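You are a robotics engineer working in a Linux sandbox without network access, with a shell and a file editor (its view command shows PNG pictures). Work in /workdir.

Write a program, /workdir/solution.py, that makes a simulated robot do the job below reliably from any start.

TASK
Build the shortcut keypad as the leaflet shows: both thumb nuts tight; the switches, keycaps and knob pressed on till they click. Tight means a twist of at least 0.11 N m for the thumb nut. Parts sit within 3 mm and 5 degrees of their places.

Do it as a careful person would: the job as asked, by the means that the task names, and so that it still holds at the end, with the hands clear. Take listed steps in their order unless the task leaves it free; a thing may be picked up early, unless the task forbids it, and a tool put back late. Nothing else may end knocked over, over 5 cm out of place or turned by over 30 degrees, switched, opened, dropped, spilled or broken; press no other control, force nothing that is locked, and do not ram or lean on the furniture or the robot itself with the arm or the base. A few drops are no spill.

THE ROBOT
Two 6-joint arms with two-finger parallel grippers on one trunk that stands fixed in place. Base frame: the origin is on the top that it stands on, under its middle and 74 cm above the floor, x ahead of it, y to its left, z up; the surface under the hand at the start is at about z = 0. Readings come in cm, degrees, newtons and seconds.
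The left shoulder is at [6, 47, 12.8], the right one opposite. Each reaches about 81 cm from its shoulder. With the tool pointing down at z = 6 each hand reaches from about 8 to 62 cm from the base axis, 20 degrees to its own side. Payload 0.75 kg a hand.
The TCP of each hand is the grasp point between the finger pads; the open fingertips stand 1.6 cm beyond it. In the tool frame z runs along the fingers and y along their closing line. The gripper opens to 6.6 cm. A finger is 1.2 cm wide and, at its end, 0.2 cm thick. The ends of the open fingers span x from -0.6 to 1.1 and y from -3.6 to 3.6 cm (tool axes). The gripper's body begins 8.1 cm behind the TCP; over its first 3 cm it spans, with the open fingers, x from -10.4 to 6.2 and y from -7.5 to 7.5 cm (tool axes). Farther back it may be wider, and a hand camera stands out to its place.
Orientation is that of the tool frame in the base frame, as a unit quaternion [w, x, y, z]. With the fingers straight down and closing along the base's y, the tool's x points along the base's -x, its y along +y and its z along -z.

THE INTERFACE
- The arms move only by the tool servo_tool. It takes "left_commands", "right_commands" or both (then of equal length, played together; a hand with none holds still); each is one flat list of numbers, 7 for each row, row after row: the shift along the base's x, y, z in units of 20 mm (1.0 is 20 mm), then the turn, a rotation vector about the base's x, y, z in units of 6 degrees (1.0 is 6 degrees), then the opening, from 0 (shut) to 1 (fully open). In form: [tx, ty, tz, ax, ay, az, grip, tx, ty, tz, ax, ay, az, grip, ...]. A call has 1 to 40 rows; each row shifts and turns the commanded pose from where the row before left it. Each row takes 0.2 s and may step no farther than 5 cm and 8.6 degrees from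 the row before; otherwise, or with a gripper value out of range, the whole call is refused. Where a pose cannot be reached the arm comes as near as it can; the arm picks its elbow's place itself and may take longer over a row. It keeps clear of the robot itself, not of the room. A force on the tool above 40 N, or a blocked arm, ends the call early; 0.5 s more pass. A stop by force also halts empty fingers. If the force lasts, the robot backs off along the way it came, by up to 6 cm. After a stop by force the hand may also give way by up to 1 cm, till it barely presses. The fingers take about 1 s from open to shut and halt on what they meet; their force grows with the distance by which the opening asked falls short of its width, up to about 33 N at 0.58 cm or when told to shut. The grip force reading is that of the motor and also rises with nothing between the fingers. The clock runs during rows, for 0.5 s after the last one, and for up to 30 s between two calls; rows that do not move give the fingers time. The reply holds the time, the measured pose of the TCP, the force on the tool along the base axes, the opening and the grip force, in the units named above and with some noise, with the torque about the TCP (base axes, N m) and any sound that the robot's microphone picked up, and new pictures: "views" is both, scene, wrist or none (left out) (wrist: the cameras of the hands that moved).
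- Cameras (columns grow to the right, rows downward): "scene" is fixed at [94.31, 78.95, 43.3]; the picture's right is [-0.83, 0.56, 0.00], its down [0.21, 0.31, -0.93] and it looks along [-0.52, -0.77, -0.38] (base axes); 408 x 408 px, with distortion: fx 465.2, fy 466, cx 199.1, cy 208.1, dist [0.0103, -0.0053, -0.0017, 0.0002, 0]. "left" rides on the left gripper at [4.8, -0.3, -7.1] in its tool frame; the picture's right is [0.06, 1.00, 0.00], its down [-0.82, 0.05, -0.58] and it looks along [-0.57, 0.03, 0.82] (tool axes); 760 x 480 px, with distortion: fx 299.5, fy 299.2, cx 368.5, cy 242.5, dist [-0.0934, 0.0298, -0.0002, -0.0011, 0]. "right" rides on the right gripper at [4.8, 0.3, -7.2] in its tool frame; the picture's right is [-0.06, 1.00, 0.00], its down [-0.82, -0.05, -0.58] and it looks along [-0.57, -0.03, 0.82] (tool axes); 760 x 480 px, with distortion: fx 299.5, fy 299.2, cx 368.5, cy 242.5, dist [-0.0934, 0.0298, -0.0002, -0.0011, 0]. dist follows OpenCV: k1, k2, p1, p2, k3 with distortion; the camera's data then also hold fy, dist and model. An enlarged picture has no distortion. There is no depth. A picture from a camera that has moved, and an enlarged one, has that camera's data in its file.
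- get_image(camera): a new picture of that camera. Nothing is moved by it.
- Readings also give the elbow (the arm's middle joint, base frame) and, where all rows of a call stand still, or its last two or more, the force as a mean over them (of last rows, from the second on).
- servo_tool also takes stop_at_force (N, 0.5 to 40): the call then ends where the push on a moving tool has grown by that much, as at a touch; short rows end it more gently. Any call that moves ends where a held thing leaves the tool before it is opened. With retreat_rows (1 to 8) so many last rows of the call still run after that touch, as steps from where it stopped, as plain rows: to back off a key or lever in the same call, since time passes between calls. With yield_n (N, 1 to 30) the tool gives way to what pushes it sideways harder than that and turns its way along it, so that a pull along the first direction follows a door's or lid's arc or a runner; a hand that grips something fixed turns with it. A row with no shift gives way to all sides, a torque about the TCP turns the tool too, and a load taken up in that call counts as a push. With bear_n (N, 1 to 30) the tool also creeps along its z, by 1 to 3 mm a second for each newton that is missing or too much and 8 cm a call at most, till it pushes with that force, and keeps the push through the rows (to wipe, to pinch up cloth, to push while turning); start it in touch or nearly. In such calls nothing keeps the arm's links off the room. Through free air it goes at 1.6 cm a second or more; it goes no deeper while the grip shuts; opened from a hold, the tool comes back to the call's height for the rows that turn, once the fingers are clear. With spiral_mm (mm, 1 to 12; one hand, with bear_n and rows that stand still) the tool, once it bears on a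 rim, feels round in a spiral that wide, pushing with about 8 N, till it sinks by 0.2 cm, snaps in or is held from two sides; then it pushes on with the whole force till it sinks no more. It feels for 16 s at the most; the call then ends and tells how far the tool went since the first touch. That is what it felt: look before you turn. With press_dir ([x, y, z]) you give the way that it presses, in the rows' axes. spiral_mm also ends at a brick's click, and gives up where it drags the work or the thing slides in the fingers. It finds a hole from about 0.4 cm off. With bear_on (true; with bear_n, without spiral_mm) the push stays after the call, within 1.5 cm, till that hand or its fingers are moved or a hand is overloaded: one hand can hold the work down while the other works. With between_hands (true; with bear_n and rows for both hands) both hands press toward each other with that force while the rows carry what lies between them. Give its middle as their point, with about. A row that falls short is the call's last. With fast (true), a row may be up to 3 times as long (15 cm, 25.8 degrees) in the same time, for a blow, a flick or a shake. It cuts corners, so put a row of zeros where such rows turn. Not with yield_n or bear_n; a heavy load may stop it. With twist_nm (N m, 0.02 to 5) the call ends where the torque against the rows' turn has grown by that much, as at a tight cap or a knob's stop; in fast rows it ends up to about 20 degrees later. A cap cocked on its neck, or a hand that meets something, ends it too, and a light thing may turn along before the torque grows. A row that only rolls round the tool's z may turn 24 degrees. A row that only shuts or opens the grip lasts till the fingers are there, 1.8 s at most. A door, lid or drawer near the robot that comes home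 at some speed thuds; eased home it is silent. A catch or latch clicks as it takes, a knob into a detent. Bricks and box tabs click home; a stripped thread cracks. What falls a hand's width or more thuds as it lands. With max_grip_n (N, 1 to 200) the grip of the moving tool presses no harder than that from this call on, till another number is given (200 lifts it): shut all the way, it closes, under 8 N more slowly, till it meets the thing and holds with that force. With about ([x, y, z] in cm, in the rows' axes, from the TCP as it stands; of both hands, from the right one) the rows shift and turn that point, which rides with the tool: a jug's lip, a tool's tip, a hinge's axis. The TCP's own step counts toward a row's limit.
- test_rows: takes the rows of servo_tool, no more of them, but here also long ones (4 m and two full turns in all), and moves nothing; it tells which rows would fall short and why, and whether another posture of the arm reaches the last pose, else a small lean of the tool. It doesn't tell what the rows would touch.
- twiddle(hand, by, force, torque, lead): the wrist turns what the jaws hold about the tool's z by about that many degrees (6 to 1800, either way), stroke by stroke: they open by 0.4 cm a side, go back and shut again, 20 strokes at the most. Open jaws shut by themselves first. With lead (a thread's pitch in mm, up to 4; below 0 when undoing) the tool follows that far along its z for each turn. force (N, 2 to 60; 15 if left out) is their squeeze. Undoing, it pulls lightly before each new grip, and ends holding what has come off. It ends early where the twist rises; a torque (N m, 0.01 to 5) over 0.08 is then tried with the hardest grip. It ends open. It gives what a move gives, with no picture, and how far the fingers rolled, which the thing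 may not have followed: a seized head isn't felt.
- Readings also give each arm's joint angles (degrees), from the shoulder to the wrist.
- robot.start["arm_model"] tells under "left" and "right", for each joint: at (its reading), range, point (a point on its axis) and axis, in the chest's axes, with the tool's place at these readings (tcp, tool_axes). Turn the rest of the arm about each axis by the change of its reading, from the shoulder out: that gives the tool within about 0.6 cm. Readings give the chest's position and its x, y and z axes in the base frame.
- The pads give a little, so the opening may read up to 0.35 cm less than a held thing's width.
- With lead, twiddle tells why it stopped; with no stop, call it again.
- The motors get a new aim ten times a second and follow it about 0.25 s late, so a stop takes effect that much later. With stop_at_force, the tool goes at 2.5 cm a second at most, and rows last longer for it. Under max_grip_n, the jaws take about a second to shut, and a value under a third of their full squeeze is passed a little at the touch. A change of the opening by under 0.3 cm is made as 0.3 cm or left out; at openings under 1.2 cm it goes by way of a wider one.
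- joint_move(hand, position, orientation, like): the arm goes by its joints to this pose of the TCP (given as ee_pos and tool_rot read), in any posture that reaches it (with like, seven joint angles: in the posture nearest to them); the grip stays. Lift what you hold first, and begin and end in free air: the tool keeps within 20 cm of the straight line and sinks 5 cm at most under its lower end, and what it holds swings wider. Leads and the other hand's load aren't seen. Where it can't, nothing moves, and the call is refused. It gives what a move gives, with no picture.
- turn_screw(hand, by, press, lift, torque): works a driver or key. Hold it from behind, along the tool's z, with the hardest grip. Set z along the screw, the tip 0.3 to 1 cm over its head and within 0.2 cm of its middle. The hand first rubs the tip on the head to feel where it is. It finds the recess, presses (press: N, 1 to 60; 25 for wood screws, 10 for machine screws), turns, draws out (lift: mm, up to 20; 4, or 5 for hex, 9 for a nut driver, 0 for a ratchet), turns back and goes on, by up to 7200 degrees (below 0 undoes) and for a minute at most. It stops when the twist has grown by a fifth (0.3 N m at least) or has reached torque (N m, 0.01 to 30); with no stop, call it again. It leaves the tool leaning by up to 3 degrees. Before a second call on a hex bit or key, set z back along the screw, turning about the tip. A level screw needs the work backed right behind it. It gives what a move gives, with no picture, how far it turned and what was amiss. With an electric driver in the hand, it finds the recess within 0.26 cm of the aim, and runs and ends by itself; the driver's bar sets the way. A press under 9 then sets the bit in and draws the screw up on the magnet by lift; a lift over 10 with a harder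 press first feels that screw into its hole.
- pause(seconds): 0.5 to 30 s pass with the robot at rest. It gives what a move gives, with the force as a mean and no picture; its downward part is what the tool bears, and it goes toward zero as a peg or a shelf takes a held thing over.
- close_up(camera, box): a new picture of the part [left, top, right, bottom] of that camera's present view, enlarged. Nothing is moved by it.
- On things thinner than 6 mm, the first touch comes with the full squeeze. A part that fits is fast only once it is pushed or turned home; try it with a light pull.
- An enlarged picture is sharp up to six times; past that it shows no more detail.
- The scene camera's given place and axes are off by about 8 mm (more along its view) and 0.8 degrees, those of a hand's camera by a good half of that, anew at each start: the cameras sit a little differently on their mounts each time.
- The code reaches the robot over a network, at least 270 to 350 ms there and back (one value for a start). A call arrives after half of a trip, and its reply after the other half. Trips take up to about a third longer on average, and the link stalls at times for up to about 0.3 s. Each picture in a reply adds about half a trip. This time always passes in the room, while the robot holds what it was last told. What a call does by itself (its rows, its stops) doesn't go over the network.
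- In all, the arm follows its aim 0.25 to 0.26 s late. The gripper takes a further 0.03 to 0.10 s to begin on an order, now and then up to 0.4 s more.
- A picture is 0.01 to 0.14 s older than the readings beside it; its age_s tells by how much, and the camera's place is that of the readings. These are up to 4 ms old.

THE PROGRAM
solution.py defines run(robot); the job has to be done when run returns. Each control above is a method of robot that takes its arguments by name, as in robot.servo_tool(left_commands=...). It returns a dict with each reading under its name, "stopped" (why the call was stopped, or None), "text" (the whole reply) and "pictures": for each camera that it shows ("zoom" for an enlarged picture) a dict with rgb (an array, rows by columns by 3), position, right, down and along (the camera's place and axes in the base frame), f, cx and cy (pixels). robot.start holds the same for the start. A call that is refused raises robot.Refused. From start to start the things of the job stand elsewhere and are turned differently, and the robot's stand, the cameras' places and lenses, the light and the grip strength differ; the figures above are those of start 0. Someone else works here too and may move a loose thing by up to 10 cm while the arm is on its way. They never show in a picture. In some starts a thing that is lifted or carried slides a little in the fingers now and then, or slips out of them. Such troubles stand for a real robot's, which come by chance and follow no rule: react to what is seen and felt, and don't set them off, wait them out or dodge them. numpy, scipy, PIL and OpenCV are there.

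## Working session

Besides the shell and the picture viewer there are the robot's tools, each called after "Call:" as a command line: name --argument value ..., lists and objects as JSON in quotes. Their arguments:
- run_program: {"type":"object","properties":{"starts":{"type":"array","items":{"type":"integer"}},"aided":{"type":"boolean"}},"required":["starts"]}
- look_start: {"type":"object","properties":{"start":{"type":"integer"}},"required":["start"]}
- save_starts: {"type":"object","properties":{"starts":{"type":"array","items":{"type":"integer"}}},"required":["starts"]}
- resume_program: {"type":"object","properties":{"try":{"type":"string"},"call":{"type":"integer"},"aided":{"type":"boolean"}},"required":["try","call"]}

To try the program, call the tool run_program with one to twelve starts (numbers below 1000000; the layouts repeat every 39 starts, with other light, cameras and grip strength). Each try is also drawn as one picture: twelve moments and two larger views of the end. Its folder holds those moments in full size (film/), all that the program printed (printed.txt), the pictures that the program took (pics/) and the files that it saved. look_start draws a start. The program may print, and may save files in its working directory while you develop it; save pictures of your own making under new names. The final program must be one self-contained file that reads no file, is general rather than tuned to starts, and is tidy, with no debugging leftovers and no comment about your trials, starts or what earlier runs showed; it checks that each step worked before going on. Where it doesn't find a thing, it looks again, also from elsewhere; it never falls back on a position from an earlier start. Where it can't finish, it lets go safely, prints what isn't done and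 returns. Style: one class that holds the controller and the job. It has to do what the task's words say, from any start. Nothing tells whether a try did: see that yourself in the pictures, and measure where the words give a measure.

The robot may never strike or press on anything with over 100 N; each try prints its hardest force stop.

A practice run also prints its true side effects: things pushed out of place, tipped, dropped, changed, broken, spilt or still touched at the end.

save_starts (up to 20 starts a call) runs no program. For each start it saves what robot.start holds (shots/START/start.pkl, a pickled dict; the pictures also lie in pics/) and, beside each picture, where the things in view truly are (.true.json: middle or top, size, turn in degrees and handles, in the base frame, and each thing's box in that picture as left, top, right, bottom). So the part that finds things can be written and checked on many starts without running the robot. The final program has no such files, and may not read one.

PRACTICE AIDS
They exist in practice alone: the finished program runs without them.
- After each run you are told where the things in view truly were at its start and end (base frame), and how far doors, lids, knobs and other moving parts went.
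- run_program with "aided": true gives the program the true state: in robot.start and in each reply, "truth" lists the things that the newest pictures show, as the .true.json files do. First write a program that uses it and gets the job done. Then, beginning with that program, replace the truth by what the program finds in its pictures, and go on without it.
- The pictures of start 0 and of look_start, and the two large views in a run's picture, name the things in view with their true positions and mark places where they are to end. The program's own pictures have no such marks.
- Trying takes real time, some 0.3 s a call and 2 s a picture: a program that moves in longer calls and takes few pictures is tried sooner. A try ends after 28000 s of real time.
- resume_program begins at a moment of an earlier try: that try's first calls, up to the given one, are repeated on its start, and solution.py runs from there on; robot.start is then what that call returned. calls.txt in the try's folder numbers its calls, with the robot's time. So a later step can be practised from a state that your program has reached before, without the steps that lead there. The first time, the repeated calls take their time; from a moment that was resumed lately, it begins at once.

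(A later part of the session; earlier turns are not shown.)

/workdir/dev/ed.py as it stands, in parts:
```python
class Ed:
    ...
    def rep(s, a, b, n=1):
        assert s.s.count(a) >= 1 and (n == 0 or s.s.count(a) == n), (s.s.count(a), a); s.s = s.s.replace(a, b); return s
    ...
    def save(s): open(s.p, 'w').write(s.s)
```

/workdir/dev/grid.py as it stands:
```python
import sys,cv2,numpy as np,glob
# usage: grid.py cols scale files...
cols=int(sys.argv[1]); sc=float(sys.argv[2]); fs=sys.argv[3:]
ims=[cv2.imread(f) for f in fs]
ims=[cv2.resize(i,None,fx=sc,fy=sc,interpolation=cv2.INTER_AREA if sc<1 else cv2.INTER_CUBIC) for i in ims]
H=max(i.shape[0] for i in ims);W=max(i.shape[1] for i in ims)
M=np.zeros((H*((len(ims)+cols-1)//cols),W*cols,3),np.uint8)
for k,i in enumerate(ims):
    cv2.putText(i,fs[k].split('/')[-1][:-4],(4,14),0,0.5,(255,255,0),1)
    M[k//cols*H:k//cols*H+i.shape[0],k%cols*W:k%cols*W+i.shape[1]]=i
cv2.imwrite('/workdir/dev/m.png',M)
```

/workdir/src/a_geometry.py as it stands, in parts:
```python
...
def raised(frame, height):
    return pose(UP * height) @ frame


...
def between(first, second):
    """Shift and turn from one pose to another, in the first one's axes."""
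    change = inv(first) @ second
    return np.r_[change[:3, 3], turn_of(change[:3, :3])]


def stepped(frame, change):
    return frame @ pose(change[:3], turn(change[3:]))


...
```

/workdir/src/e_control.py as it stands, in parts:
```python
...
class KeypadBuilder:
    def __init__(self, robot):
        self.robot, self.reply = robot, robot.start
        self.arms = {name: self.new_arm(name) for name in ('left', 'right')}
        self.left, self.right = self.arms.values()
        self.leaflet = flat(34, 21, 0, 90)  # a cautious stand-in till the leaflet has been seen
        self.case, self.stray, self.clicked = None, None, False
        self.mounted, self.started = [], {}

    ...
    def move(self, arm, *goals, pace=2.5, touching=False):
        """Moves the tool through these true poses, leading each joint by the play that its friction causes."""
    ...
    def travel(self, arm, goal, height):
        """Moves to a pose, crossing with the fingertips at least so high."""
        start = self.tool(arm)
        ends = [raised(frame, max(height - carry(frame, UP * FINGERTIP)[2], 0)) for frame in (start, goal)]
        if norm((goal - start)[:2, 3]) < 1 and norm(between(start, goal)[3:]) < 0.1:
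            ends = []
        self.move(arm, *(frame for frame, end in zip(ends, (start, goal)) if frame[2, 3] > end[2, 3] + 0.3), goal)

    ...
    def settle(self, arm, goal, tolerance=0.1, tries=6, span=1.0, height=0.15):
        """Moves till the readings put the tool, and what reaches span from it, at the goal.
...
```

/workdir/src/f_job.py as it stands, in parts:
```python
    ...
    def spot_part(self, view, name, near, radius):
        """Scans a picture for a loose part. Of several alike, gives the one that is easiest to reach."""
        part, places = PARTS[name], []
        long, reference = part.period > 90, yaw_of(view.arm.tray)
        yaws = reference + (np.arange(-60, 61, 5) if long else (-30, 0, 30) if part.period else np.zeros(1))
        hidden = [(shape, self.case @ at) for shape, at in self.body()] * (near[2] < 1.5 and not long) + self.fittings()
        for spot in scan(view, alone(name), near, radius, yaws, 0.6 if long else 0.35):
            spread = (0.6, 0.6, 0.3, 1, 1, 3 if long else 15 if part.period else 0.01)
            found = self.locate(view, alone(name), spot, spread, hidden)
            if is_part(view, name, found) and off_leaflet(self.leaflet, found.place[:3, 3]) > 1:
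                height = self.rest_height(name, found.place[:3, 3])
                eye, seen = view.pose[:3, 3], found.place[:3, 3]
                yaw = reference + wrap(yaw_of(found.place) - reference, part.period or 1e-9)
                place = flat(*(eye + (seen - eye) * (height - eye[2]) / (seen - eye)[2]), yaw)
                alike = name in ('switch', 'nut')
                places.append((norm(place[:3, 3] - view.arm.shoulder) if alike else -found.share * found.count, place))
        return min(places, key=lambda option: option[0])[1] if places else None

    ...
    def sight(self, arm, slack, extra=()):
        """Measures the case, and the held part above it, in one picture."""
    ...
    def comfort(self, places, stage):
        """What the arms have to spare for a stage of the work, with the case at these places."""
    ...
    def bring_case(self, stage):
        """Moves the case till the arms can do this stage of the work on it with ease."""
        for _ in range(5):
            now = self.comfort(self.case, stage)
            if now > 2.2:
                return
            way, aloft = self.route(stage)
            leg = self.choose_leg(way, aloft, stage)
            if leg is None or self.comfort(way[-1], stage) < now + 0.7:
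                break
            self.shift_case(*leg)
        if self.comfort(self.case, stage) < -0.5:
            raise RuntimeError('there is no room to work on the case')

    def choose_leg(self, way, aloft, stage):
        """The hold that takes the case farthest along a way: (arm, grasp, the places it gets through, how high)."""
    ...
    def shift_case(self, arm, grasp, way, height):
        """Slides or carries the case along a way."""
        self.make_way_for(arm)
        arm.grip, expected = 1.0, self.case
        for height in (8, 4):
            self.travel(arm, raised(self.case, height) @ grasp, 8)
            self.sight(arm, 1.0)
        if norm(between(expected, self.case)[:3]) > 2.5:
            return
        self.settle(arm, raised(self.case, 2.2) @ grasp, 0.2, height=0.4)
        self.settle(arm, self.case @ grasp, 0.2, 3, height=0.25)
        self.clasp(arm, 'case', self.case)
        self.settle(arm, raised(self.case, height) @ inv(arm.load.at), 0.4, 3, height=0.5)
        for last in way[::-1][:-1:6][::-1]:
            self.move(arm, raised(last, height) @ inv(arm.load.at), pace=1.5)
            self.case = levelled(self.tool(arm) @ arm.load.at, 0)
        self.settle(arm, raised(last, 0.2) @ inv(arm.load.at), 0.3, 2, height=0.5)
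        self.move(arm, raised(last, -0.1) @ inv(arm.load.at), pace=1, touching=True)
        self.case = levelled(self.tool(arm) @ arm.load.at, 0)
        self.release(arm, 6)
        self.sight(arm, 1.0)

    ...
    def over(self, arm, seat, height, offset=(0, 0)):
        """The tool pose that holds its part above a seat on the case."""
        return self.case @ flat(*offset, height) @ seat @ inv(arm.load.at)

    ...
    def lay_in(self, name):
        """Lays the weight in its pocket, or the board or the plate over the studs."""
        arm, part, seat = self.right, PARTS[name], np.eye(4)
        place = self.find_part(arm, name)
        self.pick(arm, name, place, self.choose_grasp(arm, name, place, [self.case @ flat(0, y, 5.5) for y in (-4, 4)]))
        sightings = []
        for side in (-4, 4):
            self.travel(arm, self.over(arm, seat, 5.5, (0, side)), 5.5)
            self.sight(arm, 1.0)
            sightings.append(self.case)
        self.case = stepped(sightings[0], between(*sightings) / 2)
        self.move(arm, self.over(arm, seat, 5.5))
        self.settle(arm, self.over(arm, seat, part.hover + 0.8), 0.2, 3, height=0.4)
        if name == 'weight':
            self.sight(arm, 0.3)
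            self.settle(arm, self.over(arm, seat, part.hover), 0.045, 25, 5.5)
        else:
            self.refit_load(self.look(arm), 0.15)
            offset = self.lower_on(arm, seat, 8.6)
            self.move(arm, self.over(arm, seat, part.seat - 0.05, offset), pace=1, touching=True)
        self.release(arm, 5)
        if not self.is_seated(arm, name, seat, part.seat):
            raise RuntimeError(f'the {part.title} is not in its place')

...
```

```bash
cd /workdir; cat src/x_log.py src/dev_hooks.py dev/mk.sh dev/tr.sh dev/ed.py; ls runs | tail -12
```

```text
# ================= tracing wrapper
TRUE = dict(case='keypad case', weight='brass weight', board='keypad board', plate='switch plate', nut='thumb nut', switch='key switch',
            knob='volume knob', leaflet='leaflet', tray='tray', **{c: c + ' keycap' for c in KEYS})
def name_of(shape):
    return next((n for n, s in SHAPES.items() if s is shape), 'jaws')
def fmt(a): return '[' + ' '.join('%.2f' % x for x in np.ravel(a)) + ']'
DEPTH = [0]; KNOWN = {}; FITS = []; CUR = {}
def flush_view():
    if CUR.get('view') is not None:
        v, n = CUR['view'], CUR['n']
        cv2.imwrite(f'v{n:04d}.jpg', draw(v, *FITS), [1, 85])
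        d = {k: x for k, x in vars(v).items() if k not in ('rgb', 'hsv', 'maps', 'arm')}
        d.update(arm=CUR['arm'], pic=n, fits=[(f.name, f.pose, f.guess) for f in FITS])
        pickle.dump(d, open(f'v{n:04d}.pkl', 'wb'))
    FITS.clear(); CUR.clear()
TRACE = open('trace.txt', 'w'); say = print
def print(*a, **k):
    say(*a, file=TRACE, flush=True)
    if not str(a[0]).startswith(('==', '   !')): say(*a)
def out(b, *a): say('%4d %6.1f' % (len(LOG), b.reply['t']), ' ' * DEPTH[0], *a, file=TRACE, flush=True)
def brief(x):
    if isinstance(x, Record): return getattr(x, 'name', 'view')
    if isinstance(x, np.ndarray): return fmt(xyzt(x)) if x.shape == (4, 4) else fmt(x) if x.size < 7 else str(x.shape)
    if isinstance(x, (list, tuple)): return '(' + ','.join(brief(y) for y in x) + ')' if len(x) < 4 and not any(isinstance(y, (list, tuple)) for y in x) else '..'
    return '%.2f' % x if isinstance(x, float) else str(x)
def traced(name, result=False):
    f = getattr(KeypadBuilder, name)
    def g(b, *a, **k):
        if not result: out(b, name, *map(brief, a))
        DEPTH[0] += 1
        try: r = f(b, *a, **k)
        finally: DEPTH[0] -= 1
        if result: out(b, name, *map(brief, a), '->', brief(r))
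        return r
    setattr(KeypadBuilder, name, g)
for _n in 'survey square_up find_part pick bring_case shift_case lay_in press_on screw_on start_nut set_down recover lower_on press_with_tips snug_up release'.split(): traced(_n)
for _n in 'find_large find_leaflet spot_part choose_grasp is_seated stroke_for'.split(): traced(_n, True)
def truth_near(b, name, place):
    if not b.robot.truth: return ''
    KNOWN.update(things(b.robot.truth))
    c = [t for n, ts in KNOWN.items() if n.endswith(TRUE.get(name, '?')) for t in ts]
    if not c: return ''
    p = carry(place, (-21, 9.65, 0)) if name == 'leaflet' else place[:3, 3]
    t = min(c, key=lambda t: norm(np.subtract(t['centre'][:2], p[:2])))
    return f"true {t['centre']} {t['yaw']} {t['tilt']} d {fmt(p[:2] - t['centre'][:2])}"
def hook():
    K = KeypadBuilder; look, locate, level, move, settle, roll, refit, mount, clasp = K.look, K.locate, K.level, K.move, K.settle, K.roll, K.refit_load, K.mount, K.clasp
    fit0 = fit
    def fit1(view, group, guess, *a, **k):
        f = fit0(view, group, guess, *a, **k); f.name = '+'.join(name_of(s) for s, _ in group); f.guess = guess
        if view is CUR.get('view'): FITS.append(f)
        return f
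    globals()['fit'] = fit1
    def look1(b, arm, *a, **k):
        flush_view(); v = look(b, arm, *a, **k); CUR.update(view=v, n=len(LOG), arm=copy.deepcopy(arm)); return v
    def locate1(b, view, group, guess, *a, **k):
        f = locate(view, group, guess, *a, **k)
        out(b, '. fit', f.name, fmt(xyzt(f.place)), 'from', fmt(xyzt(guess)[[0, 1, 2, 5]]), 'share %.2f n %d' % (f.share, f.count), truth_near(b, name_of(group[0][0]), f.place)); return f
    def level1(b, view, *a, **k):
        f = level(b, view, *a, **k)
        if f.levelled: out(b, '.   level', fmt(xyzt(f.place)), 'twist', fmt(np.degrees(view.arm.twist)), 'lift %.2f' % view.arm.lift)
        return f
    def refit1(b, view, slack):
        r = refit(b, view, slack); f = FITS[-1]; l = view.arm.load
        out(b, '. held', l.name, r, 'share %.2f n %d' % (f.share, f.count), 'moved', fmt(six(inv(f.guess) @ f.pose)), 'at', fmt(xyzt(b.tool(view.arm) @ l.at)), truth_near(b, l.name, b.tool(view.arm) @ l.at)); return r
    ERR = []
    def move1(b, arm, *goals, **k):
        move(b, arm, *goals, **k); e = dsix(goals[-1], b.tool(arm))
        if ERR: ERR.append(e)
        else: out(b, '> mv', arm.name[0], fmt(xyzt(goals[-1])), 'err', fmt(e), 'F', b.reply[arm.name + '_contact_force'], 'sp %.1f' % b.spare(arm, goals[-1]),
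                  *(['load z %.2f' % b.height_of_load(arm)] if arm.load else []))
    def settle1(b, arm, goal, *a, **k):
        ERR[:] = [dsix(goal, b.tool(arm))]
        try: ok = settle(b, arm, goal, *a, **k)
        finally: es = ERR[:]; ERR.clear()
        out(b, '> st', arm.name[0], fmt(xyzt(goal)), ok, ' '.join('(%.1f %.1f %.1f %.1f)' % tuple(e[[0, 1, 2, 5]] * [10, 10, 10, 1]) for e in es[1:]), 'F', b.reply[arm.name + '_contact_force'], 'sp %.1f' % b.spare(arm, goal)); return ok
    def roll1(b, arm, angle, *a, **k):
        r = roll(b, arm, angle, *a, **k)
        out(b, '> roll', '%.0f %.1f' % (angle, r), fmt(xyzt(b.tool(arm))), 'twist %.3f' % b.twist(arm), 'F', b.reply[arm.name + '_contact_force'], 'op', b.opening(arm), b.started); return r
    def clasp1(b, arm, name, place):
        try: clasp(b, arm, name, place)
        finally: out(b, 'clasp', name, b.opening(arm), 'F', b.reply[arm.name + '_contact_force'])
    def mount1(b, *step):
        if len(b.mounted) >= STOP_AFTER: raise SystemExit
        save_state(b, 'before %s %d' % (step[0], len(b.mounted))); mount(b, *step)
    K.look, K.locate, K.level, K.move, K.settle, K.roll, K.refit_load, K.mount, K.clasp = look1, locate1, level1, move1, settle1, roll1, refit1, mount1, clasp1
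hook()
TRAYS = {}
STOP_AFTER = 99; RESUME = None
def experiment(robot):
    if robot.truth: KNOWN.update(things(robot.truth))
    b = load_state(robot, RESUME) if RESUME else KeypadBuilder(robot)
    try: b.build()
    except SystemExit: pass
    finally: flush_view()
    save_state(b, 'end'); print('mounted', len(b.mounted), 'cpu %.0f' % time.process_time())


# ================= development only
import pickle, time, os, copy, traceback
np.set_printoptions(precision=2, suppress=True, linewidth=220)
LOG = []
STATES = {}
VIEWS = []
def draw(v, *fits, scale=1):
    im = cv2.resize((v.rgb[..., ::-1] * 255).astype(np.uint8), None, fx=scale, fy=scale, interpolation=cv2.INTER_CUBIC)
    for f in fits:
        s = f.samples
        if s is None: continue
        for p, g in zip(s.at, s.good):
            cv2.circle(im, tuple((((p + .5) * scale - .5) * 16).round().astype(int)), 14, (0, 255, 255) if g else (0, 0, 255), -1, cv2.LINE_AA, 4)
    return im
def shot(v, tag, *fits):
    n = len(LOG)
    cv2.imwrite(f'v{n:03d}_{tag}.jpg', draw(v, *fits), [1, 92])
    d = {k: x for k, x in vars(v).items() if k not in ('rgb', 'hsv', 'maps', 'arm')}
    d.update(rgb=cv2.imencode('.png', (v.rgb * 255).round().astype(np.uint8))[1], arm=copy.deepcopy(v.arm), fits=[(f.pose, getattr(f, 'place', None)) for f in fits])
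    pickle.dump(d, open(f'v{n:03d}_{tag}.pkl', 'wb'))
def load_view(path):
    d = pickle.load(open(path, 'rb')); v = Record(**d); v.rgb = cv2.imdecode(d['rgb'], 1).astype(np.float32) / 255
    v.hsv = cv2.cvtColor(v.rgb, cv2.COLOR_RGB2HSV); v.maps = {}
    return v
def six(T):
    return np.r_[T[:3, 3], np.degrees(turn_of(T[:3, :3]))]
def xyzt(T):
    return np.r_[T[:3, 3], -np.degrees(righting(T[:3, 2] * np.sign(T[2, 2])))[:2], yaw_of(T if T[2, 2] > 0 else T @ pose(rotation=DOWN))]
def dsix(A, B):
    return np.r_[B[:3, 3] - A[:3, 3], np.degrees(turn_of(B[:3, :3] @ A[:3, :3].T))]
class Spy:
    def __init__(s, robot): s.r = robot; s.start = robot.start; s.Refused = robot.Refused; s.truth = robot.start.get('truth')
    def __getattr__(s, name):
        def f(**k):
            r = getattr(s.r, name)(**k)
            LOG.append((name, k, {a: b for a, b in r.items() if a != 'pictures'}))
            if r.get('truth') and r.get('pictures'): s.truth = r['truth']
            if name not in ('get_image', 'close_up'):
                extra = {a: b for a, b in r.items() if not a.startswith(('left_', 'right_', 'chest')) and a not in ('t', 'text', 'pictures', 'truth', 'stopped', 'stops so far') and 'mean force' not in a and 'joints allow' not in a}
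                if extra or r['stopped']: print('   !', len(LOG), name, r['t'], r['stopped'], extra)
            return r
        return f
def things(truth):
    T = {}
    for t in (truth['things'] if isinstance(truth, dict) else truth): T.setdefault(t['name'], []).append(t)
    return T
def save_state(b, tag=''):
    print('== state', len(LOG), tag, 't', b.reply['t'])
    pickle.dump((len(LOG), {k: ({a: c for a, c in v.items() if a != 'pictures'} if k == 'reply' else v) for k, v in vars(b).items() if k != 'robot'}), open(f'state{len(LOG):03d}.pkl', 'wb'))
def load_state(robot, path):
    b = KeypadBuilder.__new__(KeypadBuilder); n, d = pickle.load(open(path, 'rb')); vars(b).update(d); b.robot = robot
    LOG.extend([None] * n)
    return b
def run(robot):
    try: experiment(Spy(robot))
    except Exception: traceback.print_exc(file=__import__('sys').stdout)
    pickle.dump(LOG, open('log.pkl', 'wb'))
#!/bin/bash
# usage: mk.sh ['python lines']  -> solution.py with dev hooks ;  mk.sh final -> clean file
cd /workdir/src
if [ "$1" = final ]; then cat [a-f]_*.py > ../solution.py; else (cat [a-f]_*.py dev_hooks.py x_log.py; printf '%s\n' "$@") > ../solution.py; fi
python3 -m py_compile ../solution.py && wc -l ../solution.py
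#!/bin/bash
# tr.sh run from to [grep -v pattern]
awk -v a=$2 -v b=$3 '{ if ($1+0==$1) n=$1; if (n>=a && n<=b) print }' /workdir/runs/$1/trace.txt | sed 's/from \[[^]]*\] //; s/-0\.00/0/g; s/ 0\.00/ 0/g; s/\.00\b//g; s/\b0\./\./g; s/  */ /g' | grep -v "${4:-zzz}" | cut -c1-${W:-200}
class Ed:
    def __init__(s, name): s.p = '/workdir/src/' + name; s.s = open(s.p).read()
    def rep(s, a, b, n=1):
        assert s.s.count(a) >= 1 and (n == 0 or s.s.count(a) == n), (s.s.count(a), a); s.s = s.s.replace(a, b); return s
    def span(s, a, b, new):
        i = s.s.index(a); j = s.s.index(b, i + 1); s.s = s.s[:i] + new + s.s[j:]; return s
    def save(s): open(s.p, 'w').write(s.s)
024_start13
024_start4
025_start0
025_start1
025_start12
025_start16
025_start35
025_start4
026_start0
026_start1
026_start12
026_start4
```

```bash
cd /workdir; grep -n "left the tool" -B22 -A14 runs/026_start4/trace.txt | sed 's/from \[[^]]*\] //; s/-0\.00/0/g; s/ 0\.00/ 0/g; s/\.00\b//g; s/\b0\./\./g; s/  */ /g' | cut -c1-230
```

```text
158- 80 188.3 . level [52.03 -34.78 0 0 0 107.66] twist [2.62 1.34 1.38] lift .28
159- 80 188.3 . fit plate [45.98 -36.70 1.20 -.26 .69 107.63] share 1 n 180 true [46.0, -36.8, 1.5] 107.0 0 d [-.02 .10]
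160- 80 188.3 . fit plate [44.55 -32.06 1.36 -.09 .24 107.65] share .47 n 87 true [46.0, -36.8, 1.5] 107.0 0 d [-1.45 4.74]
161- 80 188.3 . fit plate [47.45 -41.22 1.32 -.03 .29 107.56] share .49 n 83 true [46.0, -36.8, 1.5] 107.0 0 d [1.45 -4.42]
162- 80 188.3 . fit plate [39.37 -20.84 1.18 .01 -.02 117.51] share .14 n 23 true [46.0, -36.8, 1.5] 107.0 0 d [-6.63 15.96]
163- 80 188.3 . fit plate [42.96 -20.37 1.21 -.01 -.01 93.13] share .09 n 14 true [46.0, -36.8, 1.5] 107.0 0 d [-3.04 16.43]
164- 80 188.3 . fit plate [43.58 -29.01 1.36 -.16 .17 107.70] share .33 n 63 true [46.0, -36.8, 1.5] 107.0 0 d [-2.42 7.79]
165- 80 188.3 . fit plate [47.32 -29.53 1.29 -.11 .08 107.40] share .16 n 35 true [46.0, -36.8, 1.5] 107.0 0 d [1.32 7.27]
166- 80 188.3 spot_part view plate [52.03 -34.78 1.20] 22 -> [45.98 -36.70 1.20 0 0 107.63]
167- 80 188.3 choose_grasp right plate [45.98 -36.70 1.20 0 0 107.63] ([52.29 -6.21 5.50 0 0 76.60],[44.50 -4.36 5.50 0 0 76.60]) -> [-.98 0 .91 0 -25 180]
168- 80 188.3 pick right plate [45.98 -36.70 1.20 0 0 107.63] [-.98 0 .91 0 -25 180]
169- 81 195.4 > mv r [46.27 -37.63 7.11 23.83 7.57 -72.37] err [.23 0 .19 -.08 -.32 -.08] F [1.9, 1.2, -1.1] sp 14.7
170- 82 195.4 . fit plate [45.67 -36.95 .99 -.45 .24 108.56] share .99 n 293 true [46.0, -36.8, 1.5] 107.0 0 d [-.33 -.15]
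171- 82 195.4 . level [45.70 -36.90 1.20 0 0 108.56] twist [3 1 1.40] lift .48
172- 82 195.4 . fit plate [45.70 -36.90 1.20 -.05 .10 108.56] share .99 n 292 true [46.0, -36.8, 1.5] 107.0 0 d [-.30 -.10]
173- 83 198.6 > mv r [46.01 -37.82 4.11 23.70 7.96 -71.44] err [-.15 -.01 -.04 0 .25 -.12] F [-.5, -.1, -2.3] sp 15.6
174- 84 198.6 . fit plate [45.67 -36.89 1.20 -.01 -.01 108.66] share 1 n 313 true [46.0, -36.8, 1.5] 107.0 0 d [-.33 -.09]
175- 84 198.6 . level [45.67 -36.89 1.20 0 0 108.66] twist [3.01 1 1.39] lift .48
176- 84 198.6 . fit plate [45.67 -36.89 1.20 0 -.01 108.66] share 1 n 314 true [46.0, -36.8, 1.5] 107.0 0 d [-.33 -.09]
177- 85 201.4 > st r [45.98 -37.81 3.51 23.69 8 -71.34] True (.6 .0 1.8 -.1) F [-.2, .9, -2.2] sp 15.7
178- 86 203.7 > st r [45.98 -37.81 2.11 23.69 8 -71.34] True (.2 -.8 -.3 .1) F [1.8, -.4, -2.3] sp 16.0
179- 87 205.7 clasp plate 5.3 F [2.5, .5, .6]
180: ! 88 servo_tool 208.1 stopped in row 6 (right hand): the held thing left the tool; the commanded pose is now the measured one {'stopped in row 6 (right hand)': 'the held thing left the tool; the commanded pose is now the meas
181:Setback with the switch plate: the right hand was stopped (stopped in row 6 (right hand): the held thing left the tool; the commanded pose is now the measured one).
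182- 88 208.1 recover
183- 88 208.1 release right 2
184- 90 212.4 > mv r [46.15 -37.89 8.91 23.54 7.35 -71.31] err [.41 0 .65 .27 -1.56 -.38] F [-1.5, .5, -1.3] sp 14.3
185- 91 214.5 > mv r [46.56 -37.89 10 23.84 5.72 -71.35] err [.04 -.09 .12 -.01 .07 -.31] F [-.3, -.4, -.5] sp 14.1
186- 92 221.8 > mv r [45.77 -12.49 16.60 0 0 70] err [.05 .06 -.48 -.37 .36 -.03] F [-7.0, -7.0, -4.8] sp 1.5
187- 93 221.8 . fit case+board [31.98 -17.24 .21 .16 -1.21 130.23] share .09 n 27 true [48.7, -5.9, 1.6] 76.0 0 d [-16.72 -11.34]
188- 93 221.8 . fit case+board [46.99 -11.89 .62 1.56 2.13 76.22] share .45 n 154 true [48.7, -5.9, 1.6] 76.0 0 d [-1.71 -5.99]
189- 93 221.8 . fit case+board [48.79 -4.85 .70 1.85 -.67 76.36] share .84 n 294 true [48.7, -5.9, 1.6] 76.0 0 d [.09 1.05]
190- 93 221.8 . fit case+board [50.36 1.69 .75 -.07 .97 76.21] share .25 n 100 true [48.7, -5.9, 1.6] 76.0 0 d [1.66 7.59]
191- 93 221.8 . fit case+board [45.19 -19.55 .35 1.16 -.26 76.28] share .31 n 103 true [48.7, -5.9, 1.6] 76.0 0 d [-3.51 -13.65]
192- 93 221.8 . fit case+board [48.79 -4.86 .62 1.08 -.65 76.30] share .85 n 292 true [48.7, -5.9, 1.6] 76.0 0 d [.09 1.04]
193- 93 221.8 . level [48.62 -5.16 0 0 0 76.30] twist [2.63 2.21 1.36] lift .03
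194- 93 221.8 find_large right case .. [48.39 -5.28 0 0 0 76.60] 70 -> [48.62 -5.16 0 0 0 76.30]
195- 93 221.8 bring_case 0
```

```bash
cd /workdir; for s in 1 12; do echo == $s; grep -n "lay_in\|lower_on\|load z\|is_seated\|shift_case\|Setback" runs/026_start$s/trace.txt | sed 's/from \[[^]]*\] //; s/-0\.00/0/g; s/ 0\.00/ 0/g; s/\.00\b//g; s/\b0\./\./g; s/  */ /g' | grep -v "mv . \[[^ ]* [^ ]* [5-9]\.\|mv . \[[^ ]* [^ ]* 1[0-9]" | cut -c1-170; done
```

```text
== 1
51: 15 47.4 lay_in weight
96: 40 101.5 is_seated right weight [0 0 0 0 0 0] .47 -> True
99: 40 101.5 lay_in board
138: 58 142.5 lower_on right [0 0 0 0 0 0] 8.60
140: 69 166.3 > mv r [43.67 -3.25 3.26 24.43 -.63 -90.80] err [.07 .13 .57 .48 .21 .31] F [-1.5, -1.8, 13.3] sp 7.0 load z 3.13
141: 70 168.4 > mv r [43.67 -3.25 4.81 24.43 -.63 -90.80] err [-.02 -.16 -.46 -.18 .29 0] F [4.3, 4.5, -1.4] sp 6.7 load z 3.63
144: 78 184.0 > mv r [43.66 -3.26 3.24 25.43 -.77 -90.56] err [-.04 .12 .09 -.02 .30 .01] F [-.7, -1.4, 2.3] sp 7.3 load z 2.64
145: 79 186.3 > mv r [43.66 -3.26 2.24 25.43 -.77 -90.56] err [.07 .14 .13 .23 .04 .03] F [.0, 1.0, 4.7] sp 7.4 load z 1.69
151: 82 190.2 is_seated right board [0 0 0 0 0 0] 1.60 -> True
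154: 82 190.2 lay_in plate
193: 100 231.4 lower_on right [0 0 0 0 0 0] 8.60
195: 105 242.5 > mv r [43.76 -3.11 3.50 24.43 -.18 -91.03] err [-.03 -.04 -.02 .27 .08 -.22] F [.1, 1.3, 2.9] sp 6.7 load z 2.54
196: 106 244.6 > mv r [43.76 -3.11 2.70 24.43 -.18 -91.03] err [-.07 -.05 -.06 -.14 .11 .04] F [-2.9, -3.3, 4.3] sp 6.8 load z 1.69
201: 109 248.6 is_seated right plate [0 0 0 0 0 0] 1.80 -> True
== 12
50: 14 43.9 shift_case left [7.36 0 2.09 0 20 0] (29, 4, 4) .30
67: 30 87.2 > mv l [36.73 7.62 1.98 -19.09 -5 104.18] err [0 0 .11 -.15 -.17 0] F [-.4, -.3, 11.9] sp 4.4 load z .03
72: 33 91.4 lay_in weight
118: 62 155.0 is_seated right weight [0 0 0 0 0 0] .47 -> True
121: 62 155.0 lay_in board
160: 80 197.4 lower_on right [0 0 0 0 0 0] 8.60
162: 87 213.2 > mv r [38.59 .40 3.30 24.14 6.07 -76.12] err [.15 .23 .65 .83 -.10 -.34] F [3.5, 4.4, 12.8] sp 3.3 load z 3.21
163: 88 215.3 > mv r [38.59 .40 4.85 24.14 6.07 -76.12] err [-.01 -.07 -.03 -.16 -.14 -.14] F [-2.8, -1.8, -1.9] sp 3.6 load z 4.07
166: 92 222.7 > mv r [38.58 .39 3.29 24.66 6 -76.01] err [.16 .06 .64 .32 .01 .35] F [2.4, -.4, 14.4] sp 3.4 load z 3.19
167: 93 224.8 > mv r [38.58 .39 4.84 24.66 6 -76.01] err [.05 -.04 -.08 .15 -.05 -.24] F [.1, .8, -1.4] sp 3.7 load z 4.02
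170: 100 238.1 > mv r [38.50 .48 3.30 24.92 6.13 -76.01] err [.08 .19 .64 .62 -.13 -.36] F [3.0, 1.2, 9.7] sp 3.3 load z 3.20
171: 101 240.3 > mv r [38.50 .48 4.85 24.92 6.13 -76.01] err [.02 .07 .10 .27 -.04 -.25] F [.2, .8, -1.2] sp 3.7 load z 4.20
174: 105 247.4 > mv r [38.68 .29 3.28 25.13 6.30 -76.02] err [-.07 -.07 .23 .24 -.09 .09] F [1.2, 2.2, 3.8] sp 3.6 load z 2.78
175: 106 249.7 > mv r [38.68 .29 2.28 25.13 6.30 -76.02] err [-.05 .01 .07 .14 -.09 -.33] F [-1.5, -3.1, 4.3] sp 3.4 load z 1.62
181: 109 253.8 is_seated right board [0 0 0 0 0 0] 1.60 -> True
184: 109 253.8 lay_in plate
223: 128 299.1 lower_on right [0 0 0 0 0 0] 8.60
225: 132 308.4 > mv r [38.52 .46 3.45 24.03 5.81 -75.84] err [.07 .20 .59 .92 -.11 -.19] F [.9, .0, 9.0] sp 3.2 load z 3.16
226: 133 310.6 > mv r [38.52 .46 5 24.03 5.81 -75.84] err [-.05 0 -.40 -.16 .20 -.09] F [-1.1, -1.1, -3.2] sp 3.5 load z 3.70
229: 135 313.6 > mv r [38.52 .46 3.43 24.52 5.87 -75.83] err [.14 .25 .61 .65 -.04 -.18] F [3.5, 3.5, 9.9] sp 3.3 load z 3.17
230: 136 315.7 > mv r [38.52 .46 4.98 24.52 5.87 -75.83] err [.03 .01 .02 -.08 -.15 .16] F [-2.8, -2.7, -2.5] sp 3.7 load z 4.11
233: 146 336.0 > mv r [38.43 .55 3.43 24.86 5.99 -75.85] err [.11 -.07 .58 .25 .07 -.53] F [-2.3, -3.7, 9.5] sp 3.3 load z 3.14
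234: 147 338.1 > mv r [38.43 .55 4.98 24.86 5.99 -75.85] err [-.08 -.01 .18 .11 -.06 -.06] F [-2.6, -3.1, -1.3] sp 3.7 load z 4.28
237: 150 343.1 > mv r [38.62 .36 3.43 24.90 6.04 -75.85] err [.04 0 -.05 -.15 -.05 -.11] F [1.3, 1.5, 3.7] sp 3.5 load z 2.50
238: 151 345.3 > mv r [38.62 .36 2.63 24.90 6.04 -75.85] err [.05 0 0 -.02 0 -.20] F [2.2, 2.7, 3.3] sp 3.3 load z 1.75
243: 154 349.5 is_seated right plate [0 0 0 0 0 0] 1.80 -> True
```

```bash
cd /workdir; ls runs/026_start12/*.jpg | tr '\n' ' '; W=190 dev/tr.sh 026_start12 72 110 "fit board\|fit tray"
```

```text
runs/026_start12/v0003.jpg runs/026_start12/v0005.jpg runs/026_start12/v0008.jpg runs/026_start12/v0010.jpg runs/026_start12/v0012.jpg runs/026_start12/v0014.jpg runs/026_start12/v0016.jpg runs/026_start12/v0018.jpg runs/026_start12/v0033.jpg runs/026_start12/v0036.jpg runs/026_start12/v0038.jpg runs/026_start12/v0040.jpg runs/026_start12/v0045.jpg runs/026_start12/v0047.jpg runs/026_start12/v0049.jpg runs/026_start12/v0052.jpg runs/026_start12/v0062.jpg runs/026_start12/v0064.jpg runs/026_start12/v0066.jpg runs/026_start12/v0068.jpg runs/026_start12/v0073.jpg runs/026_start12/v0075.jpg runs/026_start12/v0077.jpg runs/026_start12/v0080.jpg runs/026_start12/v0089.jpg runs/026_start12/v0094.jpg runs/026_start12/v0102.jpg runs/026_start12/v0109.jpg runs/026_start12/v0111.jpg runs/026_start12/v0113.jpg runs/026_start12/v0115.jpg runs/026_start12/v0121.jpg runs/026_start12/v0123.jpg runs/026_start12/v0125.jpg runs/026_start12/v0128.jpg runs/026_start12/v0134.jpg runs/026_start12/v0137.jpg runs/026_start12/v0148.jpg runs/026_start12/v0154.jpg  72 181.6 > mv r [53.44 -22.89 6.63 24.92 1.98 -85.45] err [.09 .06 0 .07 .02 .06] F [3.1, 1.1, -.2] sp 7.3 load z 5.80
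 73 181.6 . held board True share .96 n 173 moved [-.03 -.03 .04 .13 .07 .34] at [53.49 -21.86 5.83 -.15 -.08 94.68] true [53.4, -22.0, 6.5] 94.0 0 d [.09 .14]
 74 187.4 > mv r [42.47 1.32 6.29 24.45 6.19 -76] err [-.18 -.09 -.19 -.10 .08 -.06] F [-5.8, -5.9, -3.3] sp 2.5 load z 5.31
 75 187.4 . held board True share .98 n 177 moved [0 .02 .05 .19 -.24 .06] at [42.07 2.18 5.36 .08 .32 104.08] true [42.2, 1.5, 5.9] 104.0 1 d [-.13 .68]
 75 187.4 . fit case+weight [38.33 1.36 .17 .42 .44 104.14] share .99 n 152 true [38.5, .7, 1.6] 104.0 0 d [-.17 .66]
 75 187.4 . level [38.38 1.31 0 0 0 104.14] twist [.12 1.06 4.62] lift 0
 76 192.2 > mv r [34.71 -.61 6.24 24.26 5.96 -75.96] err [-.05 .02 .16 .06 .05 -.10] F [-2.1, -2.6, -2.6] sp 3.1 load z 5.66
 77 192.2 . held board True share .91 n 163 moved [0 -.01 -.01 -.08 -.07 -.06] at [34.45 .35 5.65 .15 -.01 103.97] true [34.6, -.3, 6.4] 104.0 0 d [-.15 .65]
 77 192.2 . fit case+weight [38.36 1.35 .01 .07 .05 103.95] share .86 n 132 true [38.5, .7, 1.6] 104.0 0 d [-.14 .65]
 77 192.2 . level [38.37 1.35 0 0 0 103.95] twist [.04 1.10 4.62] lift -.01
 78 195.4 > mv r [38.58 .39 6.25 24.18 6 -76.01] err [-.03 -.05 -.04 -.27 -.20 .15] F [-6.1, -6.1, -2.5] sp 4.3 load z 5.45
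 79 197.4 > st r [38.58 .39 5.15 24.18 6 -76.01] True (.0 .4 -.0 .2) F [4.0, 3.7, -.6] sp 3.7
 80 197.4 . held board True share .97 n 174 moved [0 .01 0 -.12 -.02 .09] at [38.36 1.36 4.39 -.20 -.33 104.37] true [38.5, .8, 5.1] 104.0 1 d [-.14 .56]
 80 197.4 lower_on right [0 0 0 0 0 0] 8.60
 86 210.9 > st r [38.59 .40 4.35 24.14 6.07 -76.12] True (.5 .1 -.3 .2) (.5 .4 .2 -.2) (1.7 .0 .1 -.2) (-.4 .3 1.2 .2) (-.2 -.3 -2.7 .0) (.2 .5 .1 .0) F [.3, .6, -2.0] sp 3.5
 87 213.2 > mv r [38.59 .40 3.30 24.14 6.07 -76.12] err [.15 .23 .65 .83 -.10 -.34] F [3.5, 4.4, 12.8] sp 3.3 load z 3.21
 88 215.3 > mv r [38.59 .40 4.85 24.14 6.07 -76.12] err [-.01 -.07 -.03 -.16 -.14 -.14] F [-2.8, -1.8, -1.9] sp 3.6 load z 4.07
 89 215.3 . held board True share .97 n 175 moved [0 0 0 .23 .49 -.06] at [38.37 1.26 4.06 -.69 -.03 103.84] true [38.5, .7, 4.8] 103.0 1 d [-.13 .56]
 91 220.4 > st r [38.58 .39 4.34 24.66 6 -76.01] True (-1.5 -.4 .5 -.0) (-.3 -.3 -.1 .1) F [-6.4, -5.6, -2.7] sp 3.6
 92 222.7 > mv r [38.58 .39 3.29 24.66 6 -76.01] err [.16 .06 .64 .32 .01 .35] F [2.4, -.4, 14.4] sp 3.4 load z 3.19
 93 224.8 > mv r [38.58 .39 4.84 24.66 6 -76.01] err [.05 -.04 -.08 .15 -.05 -.24] F [.1, .8, -1.4] sp 3.7 load z 4.02
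 94 224.8 . held board True share .99 n 179 moved [0 0 -.01 -.06 .28 -.02] at [38.42 1.29 4.01 -.10 -.18 103.79] true [38.5, .7, 4.7] 103.0 1 d [-.08 .59]
 99 235.8 > st r [38.50 .48 4.35 24.92 6.13 -76.01] True (.6 .1 .8 -.4) (-1.1 -.4 -.8 .1) (.0 -.8 -1.1 .0) (-.9 -.3 -.6 .1) (-.2 -.1 -.1 -.2) F [3.4, 3.6, -1.8] sp 3.5
 100 238.1 > mv r [38.50 .48 3.30 24.92 6.13 -76.01] err [.08 .19 .64 .62 -.13 -.36] F [3.0, 1.2, 9.7] sp 3.3 load z 3.20
 101 240.3 > mv r [38.50 .48 4.85 24.92 6.13 -76.01] err [.02 .07 .10 .27 -.04 -.25] F [.2, .8, -1.2] sp 3.7 load z 4.20
 102 240.3 . held board True share .98 n 178 moved [0 0 .02 -.11 .25 -.02] at [38.31 1.50 4.22 .06 -.21 103.78] true [38.4, .9, 5.0] 103.0 0 d [-.09 .60]
 104 245.0 > st r [38.68 .29 4.33 25.13 6.30 -76.02] True (.5 1.2 -.1 .1) (.2 -.0 .7 .0) F [4.5, 4.8, -.5] sp 3.8
 105 247.4 > mv r [38.68 .29 3.28 25.13 6.30 -76.02] err [-.07 -.07 .23 .24 -.09 .09] F [1.2, 2.2, 3.8] sp 3.6 load z 2.78
 106 249.7 > mv r [38.68 .29 2.28 25.13 6.30 -76.02] err [-.05 .01 .07 .14 -.09 -.33] F [-1.5, -3.1, 4.3] sp 3.4 load z 1.62
 106 249.7 release right 5
 108 253.8 > mv r [38.60 .29 7.19 25.16 6.32 -76.24] err [.03 .04 .08 -.07 -.09 -.02] F [-.4, .0, -1.8] sp 5.1
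 109 253.8 . fit case [38.40 1.33 .04 .07 .06 104.08] share .99 n 330 true [38.5, .7, 1.6] 104.0 0 d [-.10 .63]
 109 253.8 . level [38.41 1.32 0 0 0 104.08] twist [-.05 1.13 4.62] lift -.04
 109 253.8 is_seated right board [0 0 0 0 0 0] 1.60 -> True
== state 109 before plate 2 t 253.8
 109 253.8 bring_case 0
 109 253.8 lay_in plate
 109 253.8 find_part right plate
 110 261.3 > mv r [52.58 -19.52 16.39 20 0 -90] err [.08 .09 .15 .11 -.19 -.11] F [9.6, 3.8, 4.1] sp 3.7
```

```bash
cd /workdir; python3 dev/grid.py 2 1 runs/026_start12/v0075.jpg runs/026_start12/v0094.jpg runs/026_start12/v0128.jpg runs/026_start12/v0137.jpg
```

```text
(no output)
```

View /workdir/dev/m.png

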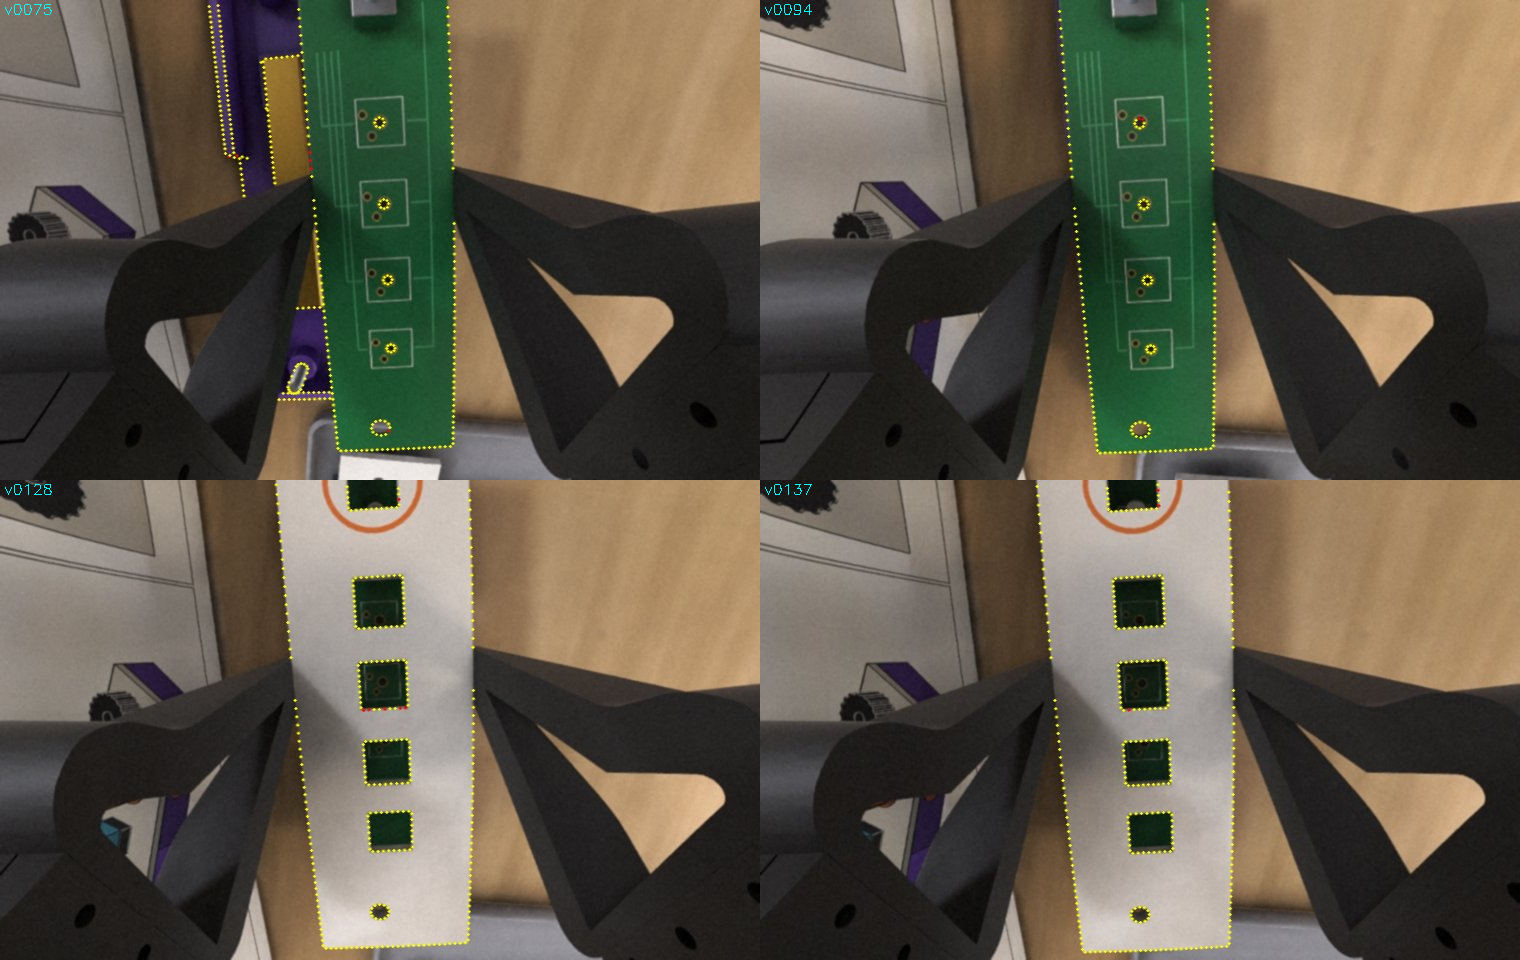

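```bash
cd /workdir/dev; cat > p.py <<'E'
from ed import Ed
e=Ed('f_job.py')
e.rep("* (near[2] < 1.5 and not long)", "* bool(near[2] < 1.5 and not long)")
e.rep("""        for height in (8, 4):
            self.travel(arm, raised(self.case, height) @ grasp, 8)""","""        for above in (8, 4):
            self.travel(arm, raised(self.case, above) @ grasp, 8)""")
e.rep("""        for _ in range(5):
            now = self.comfort(self.case, stage)
            if now > 2.2:
                return
""","""        enough = 0.5 if stage == self.stage else 2.2
        for _ in range(5):
            now = self.comfort(self.case, stage)
            if now > enough:
                break
""")
e.rep("""            raise RuntimeError('there is no room to work on the case')
""","""            raise RuntimeError('there is no room to work on the case')
        self.stage = stage
""")
e.rep("""        for side in (-4, 4):
            self.travel(arm, self.over(arm, seat, 5.5, (0, side)), 5.5)
            self.sight(arm, 1.0)
            sightings.append(self.case)
        self.case = stepped(sightings[0], between(*sightings) / 2)
        self.move(arm, self.over(arm, seat, 5.5))
        self.settle(arm, self.over(arm, seat, part.hover + 0.8), 0.2, 3, height=0.4)
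""","""        for side, height in ((-4, 5.5), (-4, 3.5), (4, 3.5))[:1 if name == 'weight' else 3]:
            self.travel(arm, self.over(arm, seat, height, (0, side)), 5)
            self.sight(arm, 1.0)
            sightings.append(self.case)
        if name != 'weight':
            self.case = stepped(sightings[1], between(*sightings[1:]) / 2)
        self.travel(arm, self.over(arm, seat, part.hover + 1), 5)
""")
e.save()
e=Ed('e_control.py')
e.rep("self.case, self.stray, self.clicked = None, None, False","self.case, self.stage, self.stray, self.clicked = None, None, None, False")
e.save()
e=Ed('dev_hooks.py')
e.rep("vars(b).update(d); b.robot = robot","b.stage = None; vars(b).update(d); b.robot = robot")
e.save()
E
python3 p.py; ./mk.sh 'STOP_AFTER=5' "RESUME='/workdir/runs/026_start1/state109.pkl'"; tail -4 ../runs/026_start1/calls.txt | cut -c1-150; tail -3 ../runs/026_start1/trace.txt; ls ../runs/026_start1/state*
```

```text
1575 ../solution.py
106 244.6 s servo_tool
107 246.1 s servo_tool
108 248.6 s servo_tool
109 249.0 s get_image
 109  248.6   is_seated right plate [0.00 0.00 0.00 -0.00 -0.00 0.00] 1.80 -> True
== state 109 end t 248.6
mounted 3 cpu 21
../runs/026_start1/state015.pkl
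../runs/026_start1/state040.pkl
../runs/026_start1/state082.pkl
../runs/026_start1/state109.pkl
```

Call:
resume_program --try "026_start1" --call 109 --aided true

```text
start 1: the program ran to its end; ended at 826 s after 244 calls; force stops 0; side effects: none; picture: runs/027_start1/film.png
truly, at the start (base frame, cm): keypad case middle [43.8, -1.9, 1.6], turned 89.0 degrees; brass weight middle [52.7, -28.0, 0.9], turned 90.0 degrees; keypad board middle [46.7, -27.9, 2.0], turned 90.0 degrees; switch plate middle [39.5, -27.9, 1.5], turned 90.0 degrees; thumb nut middle [53.6, 17.3, 1.1], turned 93.0 degrees; thumb nut middle [53.2, 23.8, 1.1], turned 93.0 degrees; key switch middle [47.7, 16.4, 1.2], turned 93.0 degrees; key switch middle [47.4, 21.4, 1.2], turned 93.0 degrees; key switch middle [47.1, 26.4, 1.2], turned 93.0 degrees; key switch middle [46.8, 31.4, 1.2], turned 93.0 degrees; red keycap middle [41.3, 26.1, 1.0], turned 93.0 degrees; yellow keycap middle [41.9, 16.1, 1.0], turned 93.0 degrees; green keycap middle [41.0, 31.0, 1.0], turned 93.0 degrees; blue keycap middle [41.6, 21.1, 1.0], turned 93.0 degrees; volume knob middle [52.8, 30.8, 1.3], turned 93.0 degrees; leaflet middle [16.0, 0.8, 13.3], turned 90.0 degrees
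truly, at the end (base frame, cm): keypad case middle [39.0, -11.1, 1.6], turned -17.0 degrees; brass weight middle [39.0, -11.1, 1.0], turned -17.0 degrees; keypad board middle [39.0, -11.1, 2.3], turned -17.0 degrees; switch plate middle [39.0, -11.1, 2.0], turned -17.0 degrees; thumb nut middle [30.9, -8.1, 3.0], turned -35.0 degrees; thumb nut middle [47.4, -13.1, 3.0], turned -6.0 degrees; key switch middle [47.7, 16.4, 1.2], turned 93.0 degrees; key switch middle [47.4, 21.4, 1.2], turned 93.0 degrees; key switch middle [47.1, 26.4, 1.2], turned 93.0 degrees; key switch middle [46.8, 31.4, 1.2], turned 93.0 degrees; red keycap middle [41.3, 26.1, 1.0], turned 93.0 degrees; yellow keycap middle [41.9, 16.1, 1.0], turned 93.0 degrees; green keycap middle [41.0, 31.0, 1.0], turned 93.0 degrees; blue keycap middle [41.6, 21.1, 1.0], turned 93.0 degrees; volume knob middle [52.8, 30.8, 1.3], turned 93.0 degrees; keypad board tray middle [45.8, -28.7, 0.7], turned 90.0 degrees
Setback with the thumb nut: the case is not where it was expected.
Setback with the thumb nut: the case is nowhere to be seen.
Setback with the thumb nut: the case is nowhere to be seen.
Setback with the thumb nut: the case is nowhere to be seen.
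Setback with the thumb nut: the case is nowhere to be seen.
Stopped, as the thumb nut could not be mounted. Not mounted: thumb nut, key switch, key switch, key switch, key switch, red keycap, yellow keycap, green keycap, blue keycap, knob.
mounted 4 cpu 45
```

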